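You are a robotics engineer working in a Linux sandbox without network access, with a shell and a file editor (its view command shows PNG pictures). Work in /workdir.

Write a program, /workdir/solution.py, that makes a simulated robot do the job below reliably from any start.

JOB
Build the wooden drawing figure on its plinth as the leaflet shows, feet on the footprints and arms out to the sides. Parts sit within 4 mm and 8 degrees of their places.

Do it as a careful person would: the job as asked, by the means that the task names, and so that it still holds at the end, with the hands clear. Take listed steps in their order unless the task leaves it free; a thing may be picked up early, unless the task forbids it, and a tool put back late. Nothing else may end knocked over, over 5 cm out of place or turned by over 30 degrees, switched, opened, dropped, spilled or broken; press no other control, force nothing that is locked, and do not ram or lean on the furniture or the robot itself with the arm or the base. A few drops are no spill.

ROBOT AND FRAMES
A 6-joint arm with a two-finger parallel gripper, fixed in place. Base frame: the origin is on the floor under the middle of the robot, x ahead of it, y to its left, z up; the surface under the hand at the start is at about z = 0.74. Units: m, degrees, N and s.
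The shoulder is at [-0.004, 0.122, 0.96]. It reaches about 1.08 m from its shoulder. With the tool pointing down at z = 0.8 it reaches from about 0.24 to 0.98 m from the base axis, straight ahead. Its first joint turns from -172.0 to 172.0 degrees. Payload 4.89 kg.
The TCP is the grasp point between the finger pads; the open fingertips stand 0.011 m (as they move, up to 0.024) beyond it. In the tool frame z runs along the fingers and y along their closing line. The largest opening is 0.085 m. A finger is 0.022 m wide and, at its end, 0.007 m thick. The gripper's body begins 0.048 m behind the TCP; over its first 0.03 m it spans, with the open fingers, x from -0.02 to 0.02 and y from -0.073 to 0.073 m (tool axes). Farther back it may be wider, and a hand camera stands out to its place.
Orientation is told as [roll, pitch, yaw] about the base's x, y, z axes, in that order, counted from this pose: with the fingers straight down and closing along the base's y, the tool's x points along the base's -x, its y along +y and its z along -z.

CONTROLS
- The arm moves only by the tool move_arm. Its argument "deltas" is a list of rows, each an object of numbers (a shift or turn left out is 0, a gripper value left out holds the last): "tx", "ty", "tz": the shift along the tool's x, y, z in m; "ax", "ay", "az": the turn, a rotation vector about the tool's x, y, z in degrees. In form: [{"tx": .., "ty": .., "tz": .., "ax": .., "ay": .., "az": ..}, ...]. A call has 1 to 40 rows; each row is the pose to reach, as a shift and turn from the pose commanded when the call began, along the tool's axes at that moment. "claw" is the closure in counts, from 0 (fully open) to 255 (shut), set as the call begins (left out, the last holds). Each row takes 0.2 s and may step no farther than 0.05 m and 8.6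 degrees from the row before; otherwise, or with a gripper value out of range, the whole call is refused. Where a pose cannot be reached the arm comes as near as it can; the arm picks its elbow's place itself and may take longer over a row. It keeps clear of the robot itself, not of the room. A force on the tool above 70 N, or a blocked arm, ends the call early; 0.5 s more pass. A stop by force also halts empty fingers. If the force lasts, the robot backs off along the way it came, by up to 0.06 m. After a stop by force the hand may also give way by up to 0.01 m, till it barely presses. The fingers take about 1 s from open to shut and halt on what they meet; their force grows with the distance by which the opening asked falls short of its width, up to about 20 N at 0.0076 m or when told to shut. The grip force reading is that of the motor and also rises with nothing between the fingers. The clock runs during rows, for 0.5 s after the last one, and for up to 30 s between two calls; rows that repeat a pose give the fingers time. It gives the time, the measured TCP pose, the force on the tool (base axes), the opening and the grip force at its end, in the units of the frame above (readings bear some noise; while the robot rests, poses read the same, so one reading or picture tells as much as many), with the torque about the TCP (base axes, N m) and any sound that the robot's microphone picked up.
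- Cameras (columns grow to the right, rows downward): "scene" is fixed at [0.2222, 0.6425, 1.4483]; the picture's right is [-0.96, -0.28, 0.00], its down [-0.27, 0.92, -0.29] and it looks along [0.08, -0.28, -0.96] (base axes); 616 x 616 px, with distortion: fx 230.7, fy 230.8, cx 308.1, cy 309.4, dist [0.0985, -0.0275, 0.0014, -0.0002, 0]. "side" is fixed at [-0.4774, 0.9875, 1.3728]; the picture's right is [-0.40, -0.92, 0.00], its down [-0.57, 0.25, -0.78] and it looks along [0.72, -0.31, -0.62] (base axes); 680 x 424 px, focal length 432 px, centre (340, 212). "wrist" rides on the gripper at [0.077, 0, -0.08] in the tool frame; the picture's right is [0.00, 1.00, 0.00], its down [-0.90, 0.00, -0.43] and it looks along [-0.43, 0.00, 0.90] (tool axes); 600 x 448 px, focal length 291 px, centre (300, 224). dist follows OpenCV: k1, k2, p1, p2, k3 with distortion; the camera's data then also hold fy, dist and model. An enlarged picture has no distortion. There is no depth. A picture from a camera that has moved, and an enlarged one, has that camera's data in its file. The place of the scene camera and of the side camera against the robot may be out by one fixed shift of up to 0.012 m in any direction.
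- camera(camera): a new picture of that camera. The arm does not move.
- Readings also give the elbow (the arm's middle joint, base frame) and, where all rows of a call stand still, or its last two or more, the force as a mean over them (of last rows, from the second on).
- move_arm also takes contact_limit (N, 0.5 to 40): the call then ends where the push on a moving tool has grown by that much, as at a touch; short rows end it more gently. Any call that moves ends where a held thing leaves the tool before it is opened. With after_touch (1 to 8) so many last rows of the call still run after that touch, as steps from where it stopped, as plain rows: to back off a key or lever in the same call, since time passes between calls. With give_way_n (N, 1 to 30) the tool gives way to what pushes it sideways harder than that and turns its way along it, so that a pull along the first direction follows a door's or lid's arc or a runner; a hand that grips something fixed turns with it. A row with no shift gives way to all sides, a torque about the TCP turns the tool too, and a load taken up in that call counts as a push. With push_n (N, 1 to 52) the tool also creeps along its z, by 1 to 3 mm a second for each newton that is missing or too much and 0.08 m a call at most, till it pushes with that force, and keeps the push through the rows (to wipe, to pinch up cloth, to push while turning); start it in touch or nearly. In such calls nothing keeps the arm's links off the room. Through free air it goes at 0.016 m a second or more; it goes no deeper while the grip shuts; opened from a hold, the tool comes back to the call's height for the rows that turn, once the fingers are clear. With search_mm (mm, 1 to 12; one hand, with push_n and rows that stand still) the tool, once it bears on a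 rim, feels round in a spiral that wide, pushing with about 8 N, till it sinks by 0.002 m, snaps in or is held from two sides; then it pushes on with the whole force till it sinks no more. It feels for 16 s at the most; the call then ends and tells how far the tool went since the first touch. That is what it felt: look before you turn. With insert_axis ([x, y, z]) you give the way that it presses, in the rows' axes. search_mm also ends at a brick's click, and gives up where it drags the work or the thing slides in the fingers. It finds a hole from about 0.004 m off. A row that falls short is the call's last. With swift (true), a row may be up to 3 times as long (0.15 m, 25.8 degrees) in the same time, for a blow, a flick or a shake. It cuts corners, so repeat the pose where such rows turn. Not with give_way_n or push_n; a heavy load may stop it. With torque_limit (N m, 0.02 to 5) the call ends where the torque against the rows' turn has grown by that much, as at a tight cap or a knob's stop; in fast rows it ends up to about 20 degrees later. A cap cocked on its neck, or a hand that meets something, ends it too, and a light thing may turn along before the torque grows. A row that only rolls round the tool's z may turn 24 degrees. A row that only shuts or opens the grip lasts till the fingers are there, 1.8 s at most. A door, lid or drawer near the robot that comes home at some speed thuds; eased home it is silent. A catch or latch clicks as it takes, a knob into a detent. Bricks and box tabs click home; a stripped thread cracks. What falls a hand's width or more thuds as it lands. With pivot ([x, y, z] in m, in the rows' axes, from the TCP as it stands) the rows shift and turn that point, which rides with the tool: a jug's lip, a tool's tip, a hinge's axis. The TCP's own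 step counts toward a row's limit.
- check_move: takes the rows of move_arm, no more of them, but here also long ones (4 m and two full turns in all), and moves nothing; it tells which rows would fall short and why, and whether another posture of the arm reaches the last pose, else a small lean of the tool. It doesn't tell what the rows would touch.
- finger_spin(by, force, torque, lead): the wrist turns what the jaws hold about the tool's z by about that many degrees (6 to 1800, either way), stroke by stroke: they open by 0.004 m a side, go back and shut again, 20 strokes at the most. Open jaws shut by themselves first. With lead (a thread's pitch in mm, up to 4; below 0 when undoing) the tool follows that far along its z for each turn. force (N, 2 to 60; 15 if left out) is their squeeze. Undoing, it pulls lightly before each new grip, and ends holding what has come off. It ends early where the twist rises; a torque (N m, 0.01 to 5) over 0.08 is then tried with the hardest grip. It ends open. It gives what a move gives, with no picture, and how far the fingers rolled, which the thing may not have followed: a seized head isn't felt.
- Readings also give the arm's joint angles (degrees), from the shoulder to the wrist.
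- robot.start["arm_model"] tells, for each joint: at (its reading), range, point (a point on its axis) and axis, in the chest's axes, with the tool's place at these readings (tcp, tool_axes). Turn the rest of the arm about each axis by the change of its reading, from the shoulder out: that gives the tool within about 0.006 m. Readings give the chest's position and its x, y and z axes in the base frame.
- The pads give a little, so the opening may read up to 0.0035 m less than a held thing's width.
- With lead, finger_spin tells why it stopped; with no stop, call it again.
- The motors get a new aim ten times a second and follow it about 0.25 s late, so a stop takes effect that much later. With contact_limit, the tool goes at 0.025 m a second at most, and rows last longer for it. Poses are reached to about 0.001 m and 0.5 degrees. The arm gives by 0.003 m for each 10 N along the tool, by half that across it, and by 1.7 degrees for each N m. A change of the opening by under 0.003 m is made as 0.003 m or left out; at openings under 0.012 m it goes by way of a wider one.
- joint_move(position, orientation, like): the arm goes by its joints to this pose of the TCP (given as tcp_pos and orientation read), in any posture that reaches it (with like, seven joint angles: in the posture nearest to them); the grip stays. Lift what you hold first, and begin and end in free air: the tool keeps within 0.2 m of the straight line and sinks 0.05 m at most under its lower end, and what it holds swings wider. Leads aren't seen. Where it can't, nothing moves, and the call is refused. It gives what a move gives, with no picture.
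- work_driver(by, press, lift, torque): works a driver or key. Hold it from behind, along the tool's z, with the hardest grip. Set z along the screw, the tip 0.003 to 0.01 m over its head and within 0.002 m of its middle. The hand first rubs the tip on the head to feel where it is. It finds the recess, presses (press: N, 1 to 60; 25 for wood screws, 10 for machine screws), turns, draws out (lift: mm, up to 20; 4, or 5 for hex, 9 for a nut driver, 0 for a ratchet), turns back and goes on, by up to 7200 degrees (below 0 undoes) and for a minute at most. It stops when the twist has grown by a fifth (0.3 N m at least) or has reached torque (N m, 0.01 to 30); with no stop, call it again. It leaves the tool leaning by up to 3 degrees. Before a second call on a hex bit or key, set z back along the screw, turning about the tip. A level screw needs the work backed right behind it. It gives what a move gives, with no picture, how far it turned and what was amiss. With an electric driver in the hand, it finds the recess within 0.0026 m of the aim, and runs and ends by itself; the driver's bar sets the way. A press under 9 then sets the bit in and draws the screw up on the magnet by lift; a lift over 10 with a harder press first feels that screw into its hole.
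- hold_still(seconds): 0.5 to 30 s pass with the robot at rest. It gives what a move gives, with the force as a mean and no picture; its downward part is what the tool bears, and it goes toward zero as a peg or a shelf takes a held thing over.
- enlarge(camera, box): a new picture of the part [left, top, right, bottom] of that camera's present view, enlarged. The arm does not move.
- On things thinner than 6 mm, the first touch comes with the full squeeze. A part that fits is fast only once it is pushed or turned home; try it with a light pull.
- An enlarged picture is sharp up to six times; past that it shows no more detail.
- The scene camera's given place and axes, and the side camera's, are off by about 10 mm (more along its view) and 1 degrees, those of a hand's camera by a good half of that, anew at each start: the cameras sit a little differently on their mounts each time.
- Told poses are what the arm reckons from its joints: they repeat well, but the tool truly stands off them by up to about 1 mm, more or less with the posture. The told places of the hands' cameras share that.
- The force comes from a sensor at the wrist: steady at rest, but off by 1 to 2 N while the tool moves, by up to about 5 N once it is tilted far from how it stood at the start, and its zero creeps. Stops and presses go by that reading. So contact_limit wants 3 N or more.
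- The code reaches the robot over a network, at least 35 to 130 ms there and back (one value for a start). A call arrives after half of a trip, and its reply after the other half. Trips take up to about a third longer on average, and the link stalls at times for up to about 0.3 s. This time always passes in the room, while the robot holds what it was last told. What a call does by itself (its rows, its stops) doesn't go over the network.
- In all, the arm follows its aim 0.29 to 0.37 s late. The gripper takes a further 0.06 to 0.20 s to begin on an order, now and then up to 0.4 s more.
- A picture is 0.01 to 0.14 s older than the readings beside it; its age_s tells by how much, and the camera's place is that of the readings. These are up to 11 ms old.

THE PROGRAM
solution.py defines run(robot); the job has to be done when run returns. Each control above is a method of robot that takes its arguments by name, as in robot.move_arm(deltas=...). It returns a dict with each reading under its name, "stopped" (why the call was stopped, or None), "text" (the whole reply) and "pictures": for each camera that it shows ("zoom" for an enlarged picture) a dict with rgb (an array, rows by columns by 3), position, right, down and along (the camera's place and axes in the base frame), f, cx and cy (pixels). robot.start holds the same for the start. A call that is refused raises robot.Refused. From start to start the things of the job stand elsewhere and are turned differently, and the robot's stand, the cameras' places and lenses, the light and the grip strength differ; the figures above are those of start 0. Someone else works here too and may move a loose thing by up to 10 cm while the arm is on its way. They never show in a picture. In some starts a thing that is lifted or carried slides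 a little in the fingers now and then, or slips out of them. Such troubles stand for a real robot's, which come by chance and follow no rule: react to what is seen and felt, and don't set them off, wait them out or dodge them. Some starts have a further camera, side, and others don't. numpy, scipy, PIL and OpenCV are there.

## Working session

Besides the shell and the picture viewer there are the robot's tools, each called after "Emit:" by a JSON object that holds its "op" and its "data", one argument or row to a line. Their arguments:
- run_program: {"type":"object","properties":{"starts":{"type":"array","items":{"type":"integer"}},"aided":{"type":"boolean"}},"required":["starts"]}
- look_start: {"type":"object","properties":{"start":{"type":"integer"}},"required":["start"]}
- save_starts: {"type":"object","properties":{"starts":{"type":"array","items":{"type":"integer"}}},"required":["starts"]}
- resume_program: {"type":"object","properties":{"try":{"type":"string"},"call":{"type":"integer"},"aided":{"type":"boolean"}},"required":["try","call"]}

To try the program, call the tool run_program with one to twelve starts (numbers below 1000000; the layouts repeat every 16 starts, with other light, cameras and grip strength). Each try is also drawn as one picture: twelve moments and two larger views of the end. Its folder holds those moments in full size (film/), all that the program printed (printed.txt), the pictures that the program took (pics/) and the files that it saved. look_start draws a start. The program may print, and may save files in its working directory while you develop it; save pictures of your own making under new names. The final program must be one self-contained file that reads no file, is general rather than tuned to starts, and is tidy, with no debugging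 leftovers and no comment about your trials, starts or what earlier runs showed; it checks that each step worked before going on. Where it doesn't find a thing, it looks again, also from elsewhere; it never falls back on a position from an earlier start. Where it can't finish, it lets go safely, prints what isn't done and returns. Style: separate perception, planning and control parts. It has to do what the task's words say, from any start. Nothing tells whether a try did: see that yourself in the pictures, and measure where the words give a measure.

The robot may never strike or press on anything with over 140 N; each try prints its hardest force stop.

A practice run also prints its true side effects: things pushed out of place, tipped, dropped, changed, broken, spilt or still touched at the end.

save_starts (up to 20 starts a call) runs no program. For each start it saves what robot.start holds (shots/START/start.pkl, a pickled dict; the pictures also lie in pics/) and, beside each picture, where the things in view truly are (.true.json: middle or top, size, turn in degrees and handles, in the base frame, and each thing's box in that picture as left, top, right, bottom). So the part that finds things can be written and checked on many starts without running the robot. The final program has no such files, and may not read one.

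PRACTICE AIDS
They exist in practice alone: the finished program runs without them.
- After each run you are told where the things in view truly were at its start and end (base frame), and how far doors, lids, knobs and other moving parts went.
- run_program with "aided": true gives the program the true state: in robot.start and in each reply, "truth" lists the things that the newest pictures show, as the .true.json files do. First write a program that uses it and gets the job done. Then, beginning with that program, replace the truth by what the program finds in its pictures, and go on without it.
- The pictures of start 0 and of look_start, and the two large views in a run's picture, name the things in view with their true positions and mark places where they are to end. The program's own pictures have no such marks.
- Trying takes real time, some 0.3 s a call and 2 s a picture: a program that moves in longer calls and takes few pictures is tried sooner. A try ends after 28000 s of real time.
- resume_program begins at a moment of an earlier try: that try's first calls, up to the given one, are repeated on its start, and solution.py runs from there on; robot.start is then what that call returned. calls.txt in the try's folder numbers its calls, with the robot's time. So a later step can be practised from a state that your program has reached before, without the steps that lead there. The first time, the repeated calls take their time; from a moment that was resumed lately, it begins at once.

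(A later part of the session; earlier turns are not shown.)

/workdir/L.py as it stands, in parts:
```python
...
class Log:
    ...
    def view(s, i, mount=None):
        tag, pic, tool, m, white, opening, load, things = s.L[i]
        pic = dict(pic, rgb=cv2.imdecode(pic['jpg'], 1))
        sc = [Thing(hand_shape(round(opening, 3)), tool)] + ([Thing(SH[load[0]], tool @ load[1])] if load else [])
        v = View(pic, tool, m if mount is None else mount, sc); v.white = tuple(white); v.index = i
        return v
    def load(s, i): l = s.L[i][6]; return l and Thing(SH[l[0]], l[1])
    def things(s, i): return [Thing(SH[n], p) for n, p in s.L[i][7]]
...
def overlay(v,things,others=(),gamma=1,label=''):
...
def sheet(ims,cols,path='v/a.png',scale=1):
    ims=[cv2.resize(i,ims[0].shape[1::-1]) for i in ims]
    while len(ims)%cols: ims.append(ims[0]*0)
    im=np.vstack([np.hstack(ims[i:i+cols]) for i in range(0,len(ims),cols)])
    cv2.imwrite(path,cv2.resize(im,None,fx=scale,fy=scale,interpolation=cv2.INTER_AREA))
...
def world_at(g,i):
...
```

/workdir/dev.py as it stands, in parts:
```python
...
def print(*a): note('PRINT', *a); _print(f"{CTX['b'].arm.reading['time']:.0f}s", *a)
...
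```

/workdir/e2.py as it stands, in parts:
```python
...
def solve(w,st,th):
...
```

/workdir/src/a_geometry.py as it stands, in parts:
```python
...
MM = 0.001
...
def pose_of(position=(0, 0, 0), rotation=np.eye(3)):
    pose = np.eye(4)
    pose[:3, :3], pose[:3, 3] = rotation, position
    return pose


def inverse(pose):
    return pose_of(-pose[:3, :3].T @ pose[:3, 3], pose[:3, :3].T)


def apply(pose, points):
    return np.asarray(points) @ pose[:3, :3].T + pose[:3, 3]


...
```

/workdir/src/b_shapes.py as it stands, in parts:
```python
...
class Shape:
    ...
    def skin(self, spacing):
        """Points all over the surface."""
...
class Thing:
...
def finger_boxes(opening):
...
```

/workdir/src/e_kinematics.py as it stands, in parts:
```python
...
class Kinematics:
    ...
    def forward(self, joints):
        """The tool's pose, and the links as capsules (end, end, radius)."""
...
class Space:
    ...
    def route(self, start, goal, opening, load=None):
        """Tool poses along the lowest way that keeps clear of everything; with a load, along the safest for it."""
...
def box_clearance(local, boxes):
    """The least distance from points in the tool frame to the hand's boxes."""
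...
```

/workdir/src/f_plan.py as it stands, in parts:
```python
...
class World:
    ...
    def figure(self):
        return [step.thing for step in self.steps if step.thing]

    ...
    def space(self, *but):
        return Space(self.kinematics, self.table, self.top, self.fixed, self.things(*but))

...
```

Emit:
{"op": "run_program", "data": {
  "starts": [128,129,130,131,138]
}}

```text
start 128: the program ran to its end; ended at 749 s after 411 calls; force stops 0; side effects: none; picture: runs/027_start128/film.png
truly, at the start (base frame, m): wooden foot middle [0.062, 0.823, 0.757], turned 27.0 degrees; wooden foot middle [0.13, 0.91, 0.757], turned -178.0 degrees; wooden shin middle [0.084, 0.873, 0.775], turned -123.0 degrees; wooden shin middle [0.199, 0.608, 0.787], turned -76.0 degrees; wooden thigh middle [0.4, 0.642, 0.779], turned -162.0 degrees; wooden thigh middle [0.24, 0.49, 0.779], turned 38.0 degrees; wooden pelvis middle [0.248, 0.759, 0.767], turned 171.0 degrees; wooden chest middle [-0.161, 0.838, 0.779], turned -64.0 degrees; wooden head middle [0.264, 0.634, 0.772], turned -129.0 degrees; wooden upper arm middle [0.497, 0.592, 0.753], turned -64.0 degrees; wooden upper arm middle [0.148, 0.547, 0.753], turned 3.0 degrees; wooden forearm middle [0.295, 0.531, 0.787], turned -40.0 degrees; wooden forearm middle [0.374, 0.542, 0.787], turned -40.0 degrees; figure plinth middle [0.131, 0.71, 0.755], turned -45.0 degrees; peg board middle [0.294, 0.57, 0.751], turned -40.0 degrees; leaflet middle [0.319, 0.971, 0.873], turned -50.0 degrees
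truly, at the end (base frame, m): wooden foot middle [0.118, 0.72, 0.777], turned -46.0 degrees; wooden foot middle [0.139, 0.698, 0.777], turned -45.0 degrees; wooden shin middle [0.126, 0.727, 0.818], turned 87.0 degrees; wooden shin middle [0.146, 0.705, 0.818], turned 134.0 degrees; wooden thigh middle [0.126, 0.728, 0.882], turned -30.0 degrees; wooden thigh middle [0.146, 0.706, 0.882], turned -91.0 degrees; wooden pelvis middle [0.137, 0.716, 0.938], turned 132.0 degrees; wooden chest middle [0.137, 0.716, 0.993], turned 135.0 degrees; wooden head middle [0.137, 0.716, 1.042], turned 172.0 degrees; wooden upper arm middle [0.093, 0.759, 1.002], turned 136.0 degrees; wooden upper arm middle [0.18, 0.672, 1.002], turned -46.0 degrees; wooden forearm middle [0.201, 0.65, 1.036], turned -46.0 degrees; wooden forearm middle [0.071, 0.781, 1.036], turned 135.0 degrees; peg board middle [0.294, 0.57, 0.751], turned -40.0 degrees
749s The figure is built.

start 129: the program ran to its end; ended at 845 s after 475 calls; force stops 0; side effects: none; picture: runs/027_start129/film.png
truly, at the start (base frame, m): wooden foot middle [0.713, 0.417, 0.757], turned 109.0 degrees; wooden foot middle [0.737, 0.546, 0.757], turned 167.0 degrees; wooden shin middle [0.432, 0.407, 0.775], turned -39.0 degrees; wooden shin middle [0.475, 0.149, 0.775], turned -59.0 degrees; wooden thigh middle [0.713, 0.325, 0.779], turned -107.0 degrees; wooden thigh middle [0.489, 0.423, 0.779], turned 122.0 degrees; wooden pelvis middle [0.569, 0.583, 0.767], turned -26.0 degrees; wooden chest middle [0.379, 0.486, 0.779], turned 125.0 degrees; wooden head middle [0.731, 0.263, 0.76], turned -99.0 degrees; wooden upper arm middle [0.409, 0.66, 0.753], turned -171.0 degrees; wooden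 upper arm middle [0.498, 0.211, 0.753], turned -38.0 degrees; wooden forearm middle [0.588, 0.249, 0.787], turned -90.0 degrees; wooden forearm middle [0.647, 0.195, 0.787], turned -90.0 degrees; peg board middle [0.618, 0.275, 0.751], turned -90.0 degrees
truly, at the end (base frame, m): wooden foot middle [0.593, 0.445, 0.777], turned -89.0 degrees; wooden foot middle [0.593, 0.475, 0.777], turned -91.0 degrees; wooden shin middle [0.603, 0.445, 0.818], turned -10.0 degrees; wooden shin middle [0.603, 0.475, 0.818], turned -74.0 degrees; wooden thigh middle [0.604, 0.445, 0.882], turned 178.0 degrees; wooden thigh middle [0.603, 0.476, 0.882], turned 62.0 degrees; wooden pelvis middle [0.604, 0.46, 0.938], turned 91.0 degrees; wooden chest middle [0.604, 0.46, 0.993], turned 90.0 degrees; wooden head middle [0.604, 0.46, 1.042], turned 51.0 degrees; wooden upper arm middle [0.604, 0.399, 1.002], turned -90.0 degrees; wooden upper arm middle [0.604, 0.522, 1.002], turned 90.0 degrees; wooden forearm middle [0.604, 0.553, 1.036], turned 90.0 degrees; wooden forearm middle [0.604, 0.369, 1.037], turned 89.0 degrees; peg board middle [0.618, 0.275, 0.751], turned -90.0 degrees
468s Trouble: the head is not where it was.
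845s The figure is built.

start 130: the program ran to its end; ended at 1154 s after 603 calls; force stops 0; side effects: none; picture: runs/027_start130/film.png
truly, at the start (base frame, m): wooden foot middle [0.041, 0.722, 0.757], turned 25.0 degrees; wooden foot middle [0.096, 0.747, 0.757], turned 64.0 degrees; wooden shin middle [0.372, 0.806, 0.775], turned 144.0 degrees; wooden shin middle [0.447, 0.433, 0.775], turned -38.0 degrees; wooden thigh middle [0.53, 0.609, 0.779], turned -170.0 degrees; wooden thigh middle [0.395, 0.732, 0.779], turned 119.0 degrees; wooden pelvis middle [0.094, 0.646, 0.767], turned -162.0 degrees; wooden chest middle [0.252, 0.865, 0.779], turned 96.0 degrees; wooden head middle [0.387, 0.503, 0.76], turned 23.0 degrees; wooden upper arm middle [0.472, 0.704, 0.753], turned 29.0 degrees; wooden upper arm middle [0.233, 0.54, 0.753], turned 172.0 degrees; wooden forearm middle [0.435, 0.547, 0.787], turned -45.0 degrees; wooden forearm middle [0.515, 0.552, 0.787], turned -45.0 degrees; peg board middle [0.438, 0.586, 0.751], turned -45.0 degrees; figure plinth middle [0.272, 0.71, 0.755], turned -45.0 degrees
truly, at the end (base frame, m): wooden foot middle [0.26, 0.72, 0.777], turned -46.0 degrees; wooden foot middle [0.281, 0.698, 0.777], turned -45.0 degrees; wooden shin middle [0.267, 0.726, 0.818], turned -63.0 degrees; wooden shin middle [0.288, 0.705, 0.818], turned -24.0 degrees; wooden thigh middle [0.288, 0.705, 0.882], turned -46.0 degrees; wooden thigh middle [0.267, 0.726, 0.882], turned 152.0 degrees; wooden pelvis middle [0.277, 0.716, 0.938], turned 132.0 degrees; wooden chest middle [0.277, 0.716, 0.993], turned -45.0 degrees; wooden head middle [0.277, 0.716, 1.042], turned 145.0 degrees; wooden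 upper arm middle [0.234, 0.76, 1.002], turned 134.0 degrees; wooden upper arm middle [0.321, 0.672, 1.002], turned -45.0 degrees; wooden forearm middle [0.213, 0.782, 1.036], turned 135.0 degrees; wooden forearm middle [0.342, 0.651, 1.036], turned 135.0 degrees
361s The left thigh has slid in the fingers.
582s The right upper arm has slid in the fingers.
595s Trouble: the upper arm slipped out of the fingers.
882s Trouble: the forearm slipped out of the fingers.
1154s The figure is built.

start 131: the program ran to its end; ended at 748 s after 409 calls; force stops 0; side effects: none; picture: runs/027_start131/film.png
truly, at the start (base frame, m): wooden foot middle [0.122, 0.868, 0.757], turned 88.0 degrees; wooden foot middle [-0.072, 0.751, 0.757], turned 177.0 degrees; wooden shin middle [0.18, 0.785, 0.775], turned 0.0 degrees; wooden shin middle [0.193, 0.832, 0.775], turned 141.0 degrees; wooden thigh middle [0.228, 0.402, 0.779], turned -126.0 degrees; wooden thigh middle [0.205, 0.438, 0.779], turned -64.0 degrees; wooden pelvis middle [0.018, 0.613, 0.767], turned -36.0 degrees; wooden chest middle [-0.08, 0.924, 0.779], turned 148.0 degrees; wooden head middle [0.391, 0.443, 0.76], turned 88.0 degrees; wooden upper arm middle [0.211, 0.502, 0.753], turned -136.0 degrees; wooden upper arm middle [0.123, 0.532, 0.753], turned -56.0 degrees; wooden forearm middle [0.294, 0.568, 0.787], turned -53.0 degrees; wooden forearm middle [0.373, 0.561, 0.787], turned -53.0 degrees; figure plinth middle [0.131, 0.71, 0.755], turned -45.0 degrees; peg board middle [0.302, 0.606, 0.751], turned -53.0 degrees
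truly, at the end (base frame, m): wooden foot middle [0.14, 0.698, 0.777], turned -45.0 degrees; wooden foot middle [0.119, 0.72, 0.777], turned -45.0 degrees; wooden shin middle [0.147, 0.706, 0.818], turned -75.0 degrees; wooden shin middle [0.126, 0.727, 0.818], turned -8.0 degrees; wooden thigh middle [0.126, 0.727, 0.882], turned -93.0 degrees; wooden thigh middle [0.147, 0.705, 0.882], turned 100.0 degrees; wooden pelvis middle [0.137, 0.717, 0.938], turned -44.0 degrees; wooden chest middle [0.137, 0.717, 0.993], turned 136.0 degrees; wooden head middle [0.136, 0.717, 1.042], turned 163.0 degrees; wooden upper arm middle [0.093, 0.761, 1.002], turned 134.0 degrees; wooden upper arm middle [0.18, 0.674, 1.002], turned -45.0 degrees; wooden forearm middle [0.072, 0.782, 1.036], turned -45.0 degrees; wooden forearm middle [0.202, 0.652, 1.036], turned 135.0 degrees
748s The figure is built.

start 138: the program ran to its end; ended at 4366 s after 1757 calls; force stops 0; side effects: none; picture: runs/027_start138/film.png
truly, at the start (base frame, m): wooden foot middle [0.28, 0.806, 0.757], turned -57.0 degrees; wooden foot middle [0.014, 0.888, 0.757], turned 4.0 degrees; wooden shin middle [0.424, 0.64, 0.775], turned -95.0 degrees; wooden shin middle [0.356, 0.472, 0.775], turned 21.0 degrees; wooden thigh middle [0.084, 0.809, 0.779], turned 137.0 degrees; wooden thigh middle [0.424, 0.455, 0.779], turned 40.0 degrees; wooden pelvis middle [0.14, 0.972, 0.767], turned 88.0 degrees; wooden chest middle [0.215, 0.875, 0.779], turned 58.0 degrees; wooden head middle [0.357, 0.723, 0.76], turned -56.0 degrees; wooden upper arm middle [0.131, 0.553, 0.753], turned -145.0 degrees; wooden upper arm middle [0.1, 0.476, 0.753], turned -39.0 degrees; wooden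 forearm middle [0.356, 0.55, 0.787], turned -45.0 degrees; wooden forearm middle [0.435, 0.555, 0.787], turned -45.0 degrees; peg board middle [0.358, 0.589, 0.751], turned -45.0 degrees
truly, at the end (base frame, m): wooden foot middle [0.208, 0.764, 0.77], turned 31.0 degrees; wooden foot middle [0.172, 0.539, 0.757], turned 162.0 degrees; wooden shin middle [0.25, 0.772, 0.762], turned 106.0 degrees; wooden shin middle [0.286, 0.742, 0.749], turned 66.0 degrees; wooden thigh middle [0.309, 0.798, 0.753], turned 115.0 degrees; wooden thigh middle [0.345, 0.717, 0.751], turned -116.0 degrees; wooden pelvis middle [0.408, 0.698, 0.763], turned -97.0 degrees; wooden chest middle [0.461, 0.69, 0.777], turned -111.0 degrees; wooden head middle [0.509, 0.684, 0.786], turned 66.0 degrees; wooden upper arm middle [0.01, 0.741, 0.748], turned -11.0 degrees; wooden upper arm middle [0.48, 0.688, 0.751], turned -94.0 degrees; wooden forearm middle [0.356, 0.55, 0.787], turned -45.0 degrees; wooden forearm middle [0.435, 0.555, 0.787], turned -45.0 degrees
123s Trouble: the pelvis is not where it was.
414s Trouble: the thigh slipped out of the fingers.
677s Trouble: the upper arm slipped out of the fingers.
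860s Trouble: the upper arm slipped out of the fingers.
1214s Trouble: the foot is not where it was.
1502s Trouble: the right shin is missing or can't be taken.
2158s Trouble: the foot slipped out of the fingers.
2159s Trouble: the arm was stopped on its way (stopped in row 3: the held thing left the tool; the commanded pose is now the measured one).
4366s Not done: right foot, left foot, right shin, left shin, right thigh, left thigh, pelvis, chest, head, right upper arm, left upper arm, right forearm, left forearm
```

```bash
cd /workdir; grep "=====\|PRINT\|SLID\|STOP\|OTHERWISE\|gone\|stray\|SHORT\|RSS\|found\|INSERT" runs/027_start138/notes.txt | grep -v "found \[\]" | cut -c1-185 | head -90
```

```text
[94|62] found ['pelvis', 'chest', 'head', 'foot', 'foot', 'thigh', 'thigh', 'upper arm', 'upper arm', 'forearm', 'shin', 'shin', 'forearm']
[94|62] ===== stage pelvis [0.14 0.97 0.76] cost 2.82 lean 20 -> 19 w 0.032600000000000004 to [0.03 0.72 0.74]
[123|64] PRINT Trouble: the pelvis is not where it was.
[170|75] found ['pelvis']
[170|75] ===== right foot [0.28 0.81 0.75] cost 0.49 lean 0 -> 0 w 0.042100000000000005 to [0.2  0.73 0.76]
[206|81]   INSERT err [-0.04 -0.    0.92] dF tool [-0.05 -0.18 -1.97]
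[213|83] ===== left foot [0.01 0.89 0.75] cost 0.60 lean 0 -> 0 w 0.042100000000000005 to [0.22 0.71 0.76]
[249|90]   INSERT err [-0.03  0.14  2.9 ] dF tool [ 0.97  1.76 -7.  ]
[256|92] ===== right shin [0.42 0.64 0.77] cost 0.00 lean 0 -> 0 w 0.0183 to [0.2  0.73 0.78]
[290|99]   INSERT err [0.21 0.32 0.29] dF tool [-0.11 -0.11 -0.28]
[297|101] ===== left shin [0.36 0.47 0.77] cost 0.02 lean 0 -> 0 w 0.0183 to [0.22 0.71 0.78]
[335|108]   INSERT err [ 0.28 -0.03 -0.02] dF tool [-0.23  0.46 -0.52]
[342|110] ===== right thigh [0.08 0.81 0.78] cost 0.00 lean 0 -> 0 w 0.024 to [0.2  0.73 0.84]
[381|117]   INSERT err [0.23 0.34 0.56] dF tool [-0.43 -0.29 -0.22]
[388|119] ===== left thigh [0.42 0.45 0.78] cost 0.07 lean 0 -> 0 w 0.024 to [0.22 0.71 0.84]
[414|123]   STOP stopped in row 9: the held thing left the tool; the commande ['heard: thud'] 0.0 [ 425.6  455.3 1018.8] [0.3 0.6 0.9]
[414|123] PRINT Trouble: the thigh slipped out of the fingers.
[481|141] found ['thigh']
[481|141] ===== left thigh [0.43 0.46 0.78] cost 0.07 lean 0 -> 0 w 0.024 to [0.22 0.71 0.84]
[520|147]   INSERT err [ 0.33  0.48 -0.06] dF tool [ 0.04  0.35 -0.25]
[528|149] ===== pelvis [0.08 0.94 0.76] cost 1.42 lean 10 -> 9 w 0.032600000000000004 to [0.21 0.72 0.91]
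[560|156]   INSERT err [-0.22 -0.31  0.24] dF tool [-0.36 -0.41 -0.7 ]
[568|158] ===== chest [0.22 0.88 0.77] cost 0.26 lean 0 -> 0 w 0.0332 to [0.21 0.72 0.95]
[602|165]   INSERT err [ 0.03  0.15 -0.16] dF tool [0.3  0.35 0.09]
[610|167] ===== head [0.36 0.72 0.76] cost 0.07 lean 0 -> 0 w 0.0293 to [0.21 0.72 1.02]
[649|174]   INSERT err [0.19 0.15 0.16] dF tool [-0.2   0.36 -0.9 ]
[656|176] ===== right upper arm [0.13 0.55 0.75] cost 0.41 lean 0 -> 0 w 0.016100000000000003 to [0.18 0.74 0.99]
[677|180]   STOP stopped in row 6: the held thing left the tool; the commande [] 0.0 [131.7 620.7 876.3] [0.5 0.  0.6]
[677|180] PRINT Trouble: the upper arm slipped out of the fingers.
[746|198] found ['upper arm~']
[746|198] ===== right upper arm [0.1  0.48 0.75] cost 0.41 lean 0 -> 0 w 0.016100000000000003 to [0.18 0.74 0.99]
[787|204]   INSERT err [ 0.6   0.3  -0.22] dF tool [ 0.46 -0.42 -0.54]
[795|206] ===== stage upper arm [0.15 0.66 0.76] cost 6.37 lean 12 -> 12 w 0.016100000000000003 to [0.04 0.8  0.77]
[836|211] ===== stage upper arm [0.03 0.78 0.75] cost 9.58 lean 38 -> 45 w 0.0692 to [0.01 0.78 0.75]
[860|215]   STOP stopped in row 12: the held thing left the tool; the command [] 0.0086 [ 16.  796.4 834.1] [1.6 2.4 2.7]
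[860|215] PRINT Trouble: the upper arm slipped out of the fingers.
[974|247] found ['upper arm~']
[1110|296]   SHORT [-276.33  370.3  1150.05] rv [-69.94 162.85   1.83] [-289.1  383.2 1153.6] rv [-58.04 166.31   0.77] time: 1109.6
[1134|304] found ['foot']
[1203|319] ===== right foot [0.19 0.72 0.77] cost 0.37 lean 0 -> 0 w 0.042100000000000005 to [0.2  0.73 0.76]
[1214|321] PRINT Trouble: the foot is not where it was.
[1346|354]   SHORT [-276.33  370.3  1150.05] rv [-69.94 162.85   1.83] [-288.9  383.6 1153. ] rv [-58.7  166.32   0.83] time: 1346.2
[1502|401] PRINT Trouble: the right shin is missing or can't be taken.
[1615|439] found ['pelvis~', 'foot~', 'thigh~', 'shin~', 'shin~']
[1646|446] found ['thigh~', 'foot~']
[1742|470]   SHORT [-276.33  370.3  1150.05] rv [-69.94 162.85   1.83] [-288.6  382.9 1153.5] rv [-59.   166.27   0.64] time: 1741.9
[1844|503] ===== stage foot [0.23 0.72 0.78] cost 4.17 lean 10 -> 69 w 0.0209 to [0.19 0.53 0.74]
[1897|507]   SLID 506 [-0.28  0.01 -2.78] rv [-0.15  1.06 -0.42] 0.87 118
[1903|507]   STOP stopped in row 12: the force on the tool changed by as much  [] 0.0207 [179.1 554.3 764.9] [1.5 0.6 1. ]
[1907|507] ===== stage foot [0.19 0.54 0.75] cost 0.39 lean 0 -> 0 w 0.042100000000000005 to [0.23 0.51 0.74]
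[1963|512]   SLID 511 [-0.19  0.42  4.22] rv [2.22 1.04 0.15] 0.99 149
[1968|512]   STOP stopped in row 8: the force on the tool changed by as much a [] 0.0421 [231.5 497.7 769.5] [-0.3  0.4  1.6]
[1972|512] ===== stage foot [0.23 0.5  0.75] cost 0.39 lean 0 -> 0 w 0.042100000000000005 to [0.18 0.54 0.74]
[2034|517]   STOP stopped in row 10: the force on the tool changed by as much  [] 0.0421 [190.8 536.  765.2] [-0.3  0.   1.3]
[2038|517] ===== stage foot [0.19 0.54 0.75] cost 0.39 lean 0 -> 0 w 0.042100000000000005 to [0.23 0.49 0.74]
[2099|522]   STOP stopped in row 9: the force on the tool changed by as much a [] 0.0421 [231.6 498.9 767.9] [-0.1  0.   2. ]
[2104|522] ===== stage foot [0.23 0.5  0.75] cost 0.39 lean 0 -> 0 w 0.042100000000000005 to [0.19 0.53 0.74]
[2158|526]   STOP stopped in row 18: the held thing left the tool; the command [] 0.0 [198.5 530.1 797.3] [-0.7 -1.1  5.8]
[2158|526] PRINT Trouble: the foot slipped out of the fingers.
[2159|526]   STOP stopped in row 3: the held thing left the tool; the commande [] 0.0 [207.5 547.4 845.9] [-0.8  0.   0.4]
[2159|526] PRINT Trouble: the arm was stopped on its way (stopped in row 3: the held thing left the tool; the commanded pose is now the measured one).
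[2207|538] gone shin [0.28 0.71 0.77]
[2207|538] gone thigh [0.34 0.7  0.76]
[2228|550] found ['shin~', 'foot']
[2262|556] found ['thigh~']
[2364|579]   SHORT [-276.33  370.3  1150.05] rv [-69.94 162.85   1.83] [-287.6  383.3 1153.4] rv [-59.26 166.08   0.7 ] time: 2364.5
[2469|611] ===== stage foot [0.21 0.53 0.75] cost 0.36 lean 0 -> 0 w 0.042100000000000005 to [0.15 0.55 0.74]
[2539|615]   STOP stopped in row 10: the force on the tool changed by as much  [] 0.0421 [152.4 539.2 765.3] [-0.7 -0.5  1.1]
[2543|615] ===== stage foot [0.15 0.54 0.75] cost 0.39 lean 0 -> 0 w 0.042100000000000005 to [0.2  0.52 0.74]
[2603|620]   STOP stopped in row 13: the force on the tool changed by as much  [] 0.0421 [212.5 516.6 764.4] [-0.8  0.2  2.2]
[2607|620] ===== stage foot [0.21 0.52 0.75] cost 0.39 lean 0 -> 0 w 0.042100000000000005 to [0.16 0.53 0.74]
[2665|625]   STOP stopped in row 10: the force on the tool changed by as much  [] 0.0421 [172.7 538.6 765.5] [-0.2 -0.1  1.6]
[2668|625] ===== stage foot [0.17 0.54 0.75] cost 0.39 lean 0 -> 0 w 0.042100000000000005 to [0.2  0.52 0.74]
[2729|630]   STOP stopped in row 10: the force on the tool changed by as much  [] 0.0421 [211.2 516.1 765.8] [-0.4  0.3  1.6]
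[2733|630] ===== stage foot [0.21 0.52 0.75] cost 0.39 lean 0 -> 0 w 0.042100000000000005 to [0.16 0.54 0.74]
[2797|635]   STOP stopped in row 10: the force on the tool changed by as much  [] 0.0421 [172.2 536.7 765.1] [0.2 0.  1.6]
[2801|635] ===== stage foot [0.17 0.54 0.75] cost 0.39 lean 0 -> 0 w 0.042100000000000005 to [0.21 0.53 0.74]
[2865|640]   STOP stopped in row 9: the force on the tool changed by as much a [] 0.0421 [213.2 517.9 765.9] [-0.8 -0.2  1.2]
[2869|640] ===== stage foot [0.21 0.52 0.75] cost 0.39 lean 0 -> 0 w 0.042100000000000005 to [0.17 0.55 0.74]
[2936|645]   STOP stopped in row 10: the force on the tool changed by as much  [] 0.0421 [172.6 537.1 765.3] [-0.4 -0.8  1.3]
[2940|645] ===== stage foot [0.17 0.54 0.75] cost 0.39 lean 0 -> 0 w 0.042100000000000005 to [0.21 0.51 0.74]
[3006|650]   STOP stopped in row 9: the force on the tool changed by as much a [] 0.0421 [212.2 518.5 765.9] [-0.7 -0.1  1.7]
[3010|650] ===== stage foot [0.21 0.52 0.75] cost 0.39 lean 0 -> 0 w 0.042100000000000005 to [0.16 0.53 0.74]
[3077|655]   STOP stopped in row 11: the force on the tool changed by as much  [] 0.0421 [172.2 536.5 766. ] [-0.5 -0.2  1.5]
[3081|655] ===== stage foot [0.17 0.54 0.75] cost 0.39 lean 0 -> 0 w 0.042100000000000005 to [0.21 0.51 0.74]
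[3148|660]   STOP stopped in row 11: the force on the tool changed by as much  [] 0.0421 [210.9 519.5 765.6] [-0.4 -0.1  2.2]
[3152|660] ===== stage foot [0.21 0.52 0.75] cost 0.39 lean 0 -> 0 w 0.042100000000000005 to [0.17 0.54 0.74]
[3220|665]   STOP stopped in row 11: the force on the tool changed by as much  [] 0.0421 [171.2 536.3 765.6] [-0.7 -0.1  1.5]
[3224|665] ===== stage foot [0.17 0.54 0.75] cost 0.39 lean 0 -> 0 w 0.042100000000000005 to [0.2  0.52 0.74]
[3290|670]   STOP stopped in row 9: the force on the tool changed by as much a [] 0.0421 [212.8 517.8 765.7] [-0.4  0.   0.9]
```

View /workdir/runs/027_start138/film.png

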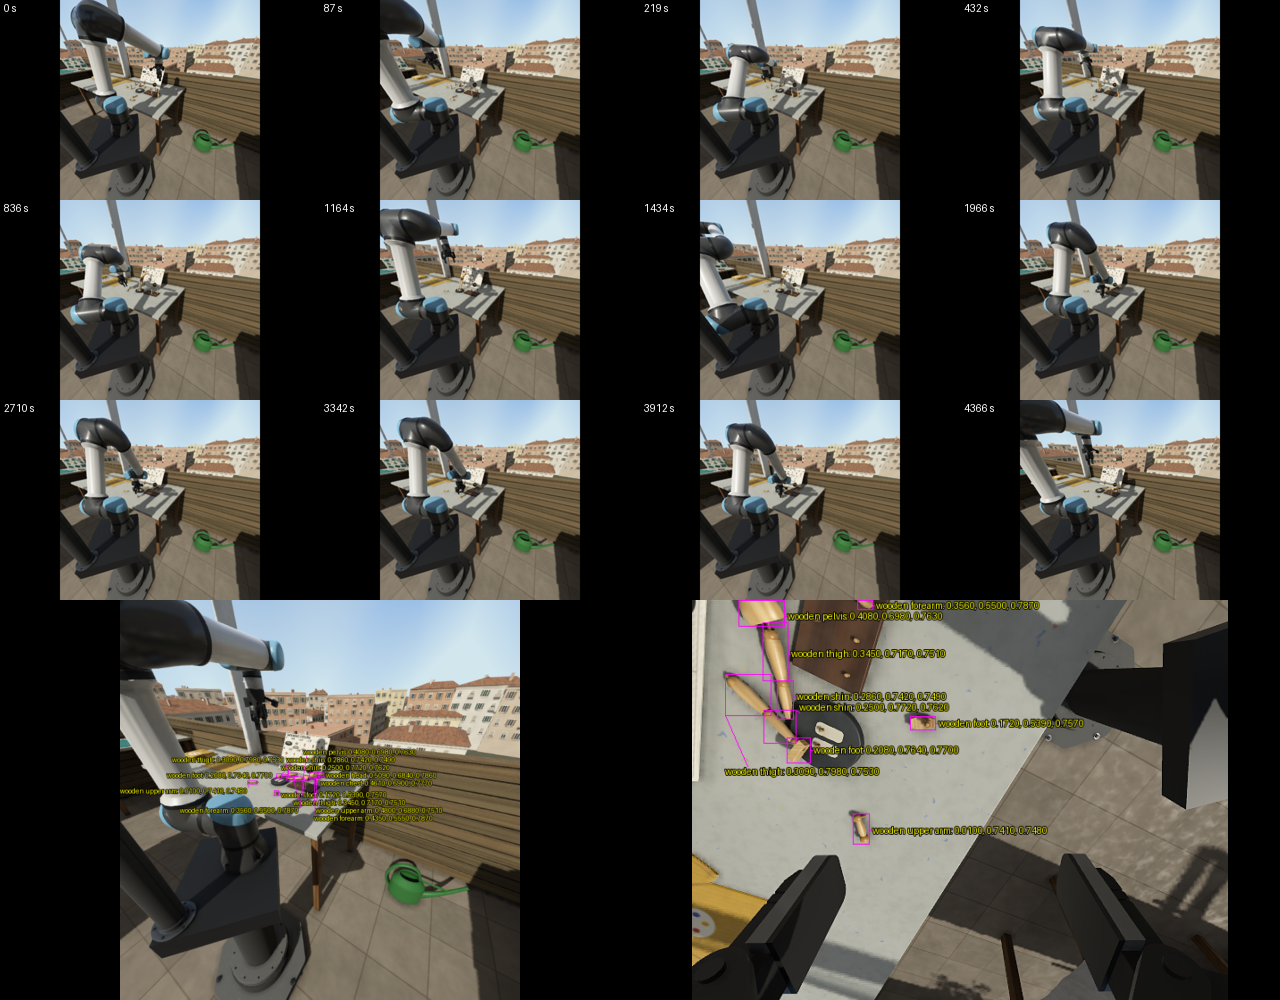

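```bash
cd /workdir && awk -F'[][|]' '$2>=780 && $2<=980' runs/027_start138/notes.txt | grep -v "fig.*state \[0. 0. 0.\]" | cut -c1-200 | head -50; ls runs/027_start138/ runs/027_start138/film; grep -n "" runs/027_start138/calls.txt | awk '{print}' | sed -n 425,475p | cut -c1-150; cat > q.py <<'E'
from L import *
g=Log('027_start138')
sheet([overlay(g.view(i),g.things(i)+([Thing(g.load(i).shape,g.L[i][2]@g.load(i).pose)] if g.load(i) else []),label=str(i)) for i in range(205,217)],3,'v/a.png',scale=.8)
E
python3 q.py
```

```text
[781|203]   fig [201, 202] chest state [ 0.66 -0.18 -0.53] off [0.25 1.25 0.38] rv [-0.01 -0.24 -0.38] 0.86 318
[783|204]   held 203 [ 0.14  0.89 -0.09] rv [ 0.1  -0.18 -0.7 ] 0.89 148
[787|204]   INSERT err [ 0.6   0.3  -0.22] dF tool [ 0.46 -0.42 -0.54]
[787|204]   release F [-0.16  0.4   1.01]
[795|206]   fig [204, 205] chest state [ 0.58 -0.29  0.13] off [0.87 1.47 1.04] rv [ 0.57 -6.05 -0.4 ] 0.88 186
[795|206]   fig [204, 205] right upper arm state [ 0.39 -0.19  0.11] off [ 2.46 -1.52 -2.82] rv [-1.3  11.26  0.29] 0.77 457
[795|206] ===== stage upper arm [0.15 0.66 0.76] cost 6.37 lean 12 -> 12 w 0.016100000000000003 to [0.04 0.8  0.77]
[810|208]   locate [206, 207] upper arm [ 0.65 -0.98  0.5 ] [ 1.73  0.36 -0.42] 0.87 0.96
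[815|210]   locate [206, 207, 209] upper arm [ 0.03 -0.06 -0.08] [-0.14  0.28 -0.  ] 0.69 0.87
[820|210]   grip True 0.0156 0.0161 F [0.77 1.06 1.51]
[826|211]   held 210 [0.06 0.82 0.3 ] rv [ 0.08 -0.   -0.43] 0.68 117
[832|211]   release F [1.18 0.81 2.72]
[836|211] ===== stage upper arm [0.03 0.78 0.75] cost 9.58 lean 38 -> 45 w 0.0692 to [0.01 0.78 0.75]
[843|213]   locate [211, 212] upper arm [-2.03  1.45  0.38] [ 5.17  0.55 -4.34] 0.97 0.98
[848|215]   locate [211, 212, 214] upper arm [-0.06  0.1   0.19] [-0.38  0.03  0.  ] 0.87 0.93
[853|215]   grip True 0.0694 0.0692 F [1.58 2.09 2.44]
[860|215]   STOP stopped in row 12: the held thing left the tool; the command [] 0.0086 [ 16.  796.4 834.1] [1.6 2.4 2.7]
[860|215] PRINT Trouble: the upper arm slipped out of the fingers.
[860|215] REVIEW [0.02 0.8  0.83]
[936|235]   fig [232, 233, 234] left foot state [-0.01  0.09  4.35] off [-0.57 -0.15  4.35] rv [-16.11   1.15   4.27] 0.7 477
[936|235] search [0.2  0.71 0.74]
[974|247] ident [242, 243, 245] [0.01 0.75] upper arm~:0.70 shin~:0.30 thigh~:0.16
[974|247] ident [244, 246] [0.21 0.73] pelvis~:0.23 foot~:0.22 thigh~:0.15
[974|247] found ['upper arm~']
runs/027_start138/:
calls.txt
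film
film.png
log.pkl
notes.txt
pics
printed.txt
solution.py

runs/027_start138/film:
00_0s.png
01_87s.png
02_219s.png
03_432s.png
04_836s.png
05_1164s.png
06_1434s.png
07_1966s.png
08_2710s.png
09_3342s.png
10_3912s.png
11_4366s.png
425:425 740.1 s move_arm
426:426 740.1 s enlarge
427:427 745.5 s move_arm
428:428 745.5 s enlarge
429:429 752.0 s move_arm
430:430 753.4 s move_arm
431:431 753.5 s enlarge
432:432 755.2 s move_arm
433:433 755.2 s enlarge
434:434 758.4 s move_arm
435:435 758.5 s enlarge
436:436 761.7 s move_arm
437:437 763.4 s move_arm
438:438 765.4 s move_arm
439:439 774.9 s move_arm
440:440 777.4 s move_arm
441:441 777.5 s enlarge
442:442 780.6 s move_arm
443:443 780.7 s enlarge
444:444 783.3 s move_arm
445:445 783.4 s enlarge
446:446 787.3 s move_arm
447:447 789.0 s move_arm
448:448 791.2 s move_arm
449:449 792.9 s move_arm
450:450 793.0 s enlarge
451:451 794.8 s move_arm
452:452 794.9 s enlarge
453:453 805.5 s move_arm
454:454 805.6 s enlarge
455:455 810.4 s move_arm
456:456 810.5 s enlarge
457:457 815.3 s move_arm
458:458 815.3 s enlarge
459:459 815.4 s enlarge
460:460 818.7 s move_arm
461:461 820.3 s move_arm
462:462 822.4 s move_arm
463:463 826.1 s move_arm
464:464 826.2 s enlarge
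465:465 828.9 s move_arm
466:466 832.3 s move_arm
467:467 833.8 s move_arm
468:468 836.2 s move_arm
469:469 841.5 s move_arm
470:470 841.5 s enlarge
471:471 843.3 s move_arm
472:472 843.3 s enlarge
473:473 848.1 s move_arm
474:474 848.1 s enlarge
475:475 848.2 s enlarge
```

View /workdir/v/a.png

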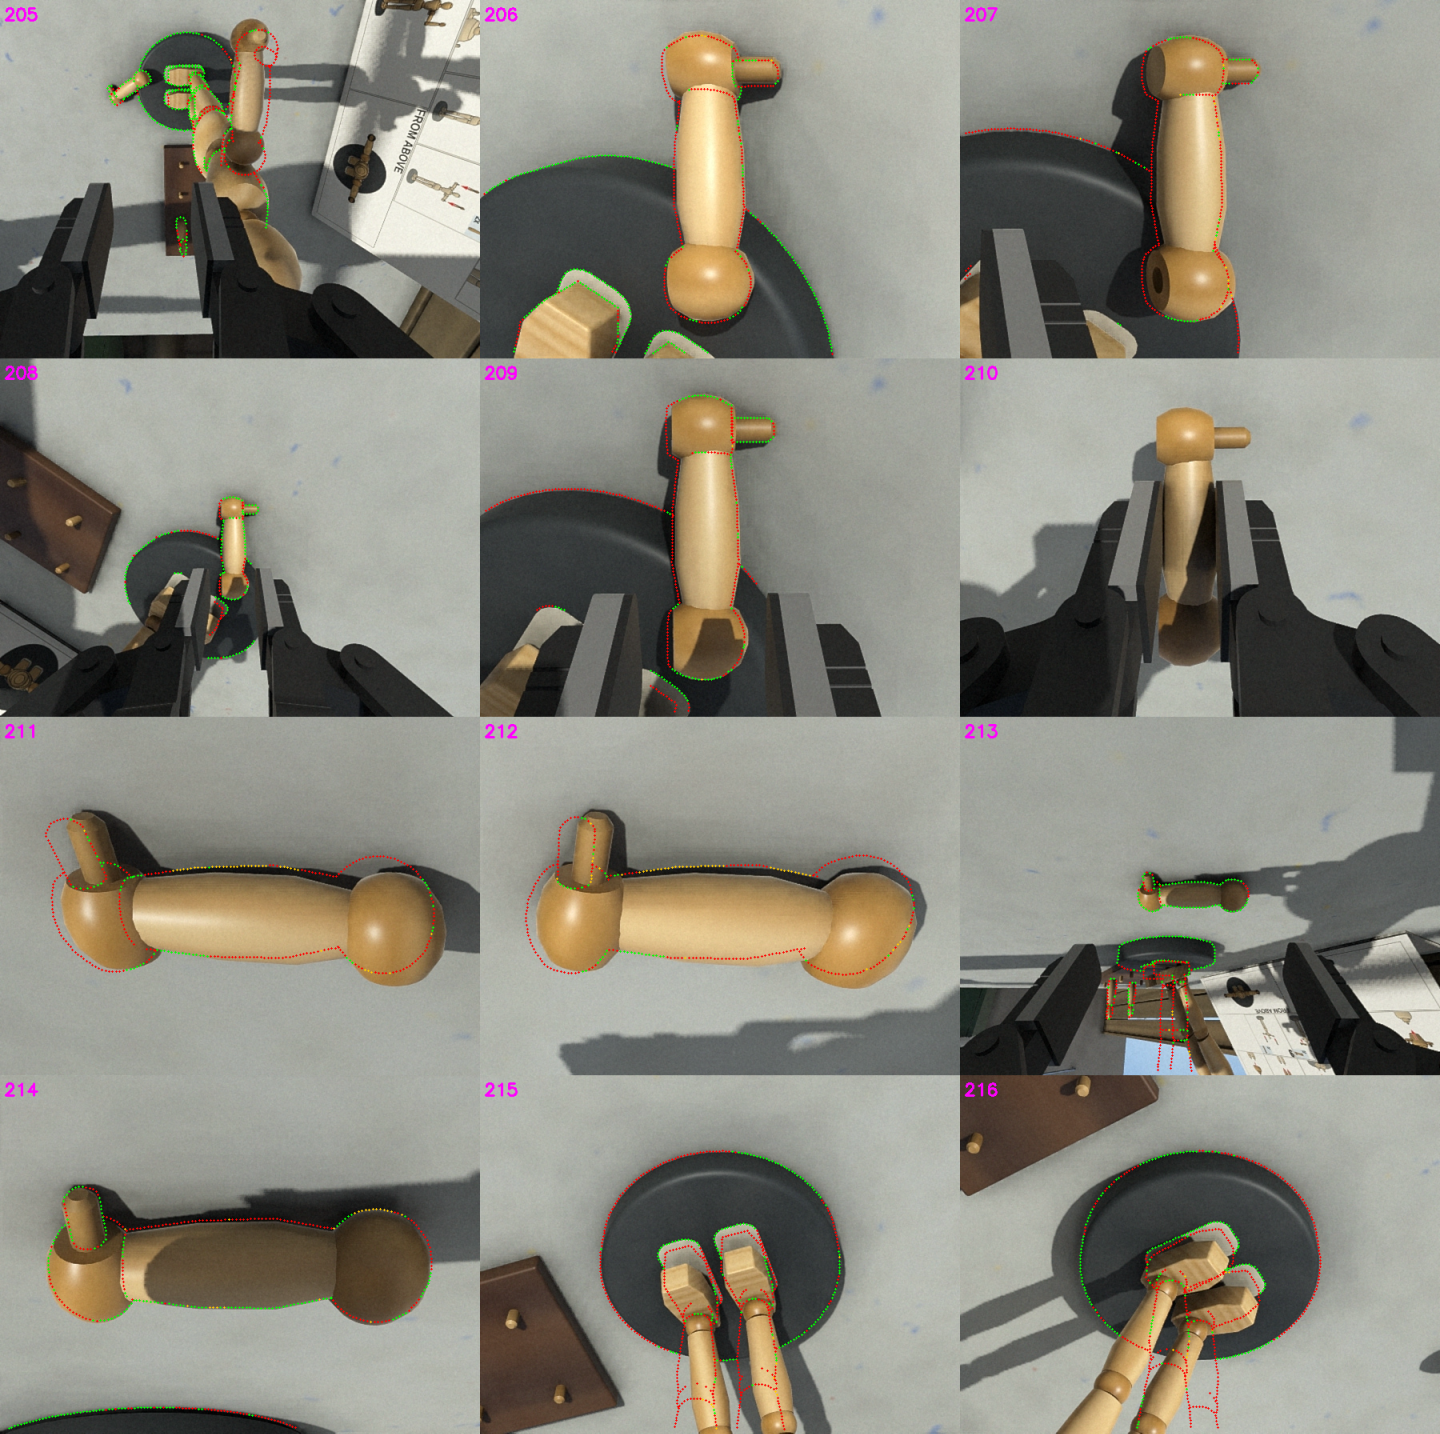

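```bash
cd /workdir && cat > q.py <<'E'
from L import *
g=Log('027_start138')
w=world_at(g,207)
names=['upper','fore','w1','w2','w3/body','cam','camarm']
def rep(tool,opening,things):
    j=g.kin.solve(tool); t,links=g.kin.forward(j); out=[]
    for n,(a,b,r) in zip(names,links):
        best=(9,)
        for th in things:
            P=apply(th.pose,th.shape.skin(2*MM)); o=P-a; al=b-a; s=np.clip(o@al/(al@al),0,1); o=o-s[:,None]*al
            d=np.linalg.norm(o,axis=1)-r; k=d.argmin()
            best=min(best,(d[k],th.shape.name,tuple(np.round(apply(inverse(tool),P[k])*1000))))
        if best[0]<.04: out.append(f'{n}:{best[0]*1000:.0f} {best[1]} {np.array(best[2])}')
    P=np.concatenate([apply(th.pose,th.shape.skin(2*MM)) for th in things])
    return ' | '.join(out)+' box %.0f'%(1000*box_clearance(apply(inverse(tool),P),finger_boxes(opening))), np.degrees(j).round()
for i in range(205,215): print(i,g.L[i][2][:3,3]*1000,*rep(g.L[i][2],g.L[i][5],w.figure[1:]))
way=w.space().route(g.L[207][2],g.L[208][2],.029)
for p in way[::2]: print(p[:3,3]*1000,*rep(p,.029,w.figure[1:]))
tool=g.L[208][2]@pose_of(Z*.05); print('grasp',*rep(tool,.029,w.figure[1:]))
sheet([cv2.resize(overlay(g.view(i),g.things(i),label=str(i)),None,fx=1.3,fy=1.3) for i in (208,213)],2,'v/a.png')
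E
python3 q.py
```

```text
205 [ 147.2  714.1 1066.9]  box 8 [ 72.  31.  62.  92.  90. 118.]
206 [104.8 705.9 819.7]  box 19 [ 80.  41.  83. 124. 102.   1.]
207 [196.6 641.4 842.5] w2:34 head [ -68.  -30. -210.] | w3/body:21 chest [ -61.  -24. -143.] box 36 [ 71.  33.  94. 129. 103.  -8.]
208 [131.5 656.  828.3]  box 35 [ 77.  36.  93. 128. 104.  -1.]
209 [131.5 656.  828.3]  box 35 [ 77.  36.  93. 128. 104.  -1.]
210 [ 24.9 771.7 808.4] w1:38 head [  21. -226. -184.] box 1000 [ 87.  51.  67. 115. 104.   9.]
211 [ 36.5 814.6 830.8]  box 1000 [ 93.  60.  52. 107. 128. 101.]
212 [ 28.6 735.1 828.7]  box 1000 [ 94.  49.  73. 116. 128. 102.]
213 [ -0.7 782.4 803. ]  box 1000 [ 95.  59.  57. 106. 127. 109.]
214 [ -0.7 782.4 803. ]  box 1000 [ 95.  59.  57. 106. 127. 109.]
[192.6  642.51 841.62] w2:35 head [ -69.  -33. -210.] | w3/body:23 chest [ -60.  -29. -143.] box 36 [ 71.  33.  94. 129. 103.  -8.]
[184.56 644.65 839.85] w2:39 head [ -69.  -42. -209.] | w3/body:26 chest [ -61.  -34. -143.] box 35 [ 72.  34.  94. 129. 103.  -7.]
[176.49 646.69 838.08] w3/body:30 chest [ -62.  -41. -143.] box 35 [ 73.  34.  94. 129. 103.  -6.]
[168.38 648.63 836.31] w3/body:35 pelvis [-63. -39. -93.] box 34 [ 74.  34.  94. 129. 103.  -5.]
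[160.24 650.45 834.53] w3/body:39 pelvis [-65. -45. -93.] box 34 [ 75.  35.  93. 129. 104.  -4.]
[152.07 652.17 832.75]  box 34 [ 75.  35.  93. 129. 104.  -3.]
[143.86 653.78 830.97]  box 35 [ 76.  35.  93. 129. 104.  -2.]
[135.63 655.29 829.19]  box 35 [ 77.  35.  93. 128. 104.  -1.]
grasp  box 23 [ 76.  40.  94. 135. 104.  -2.]
```

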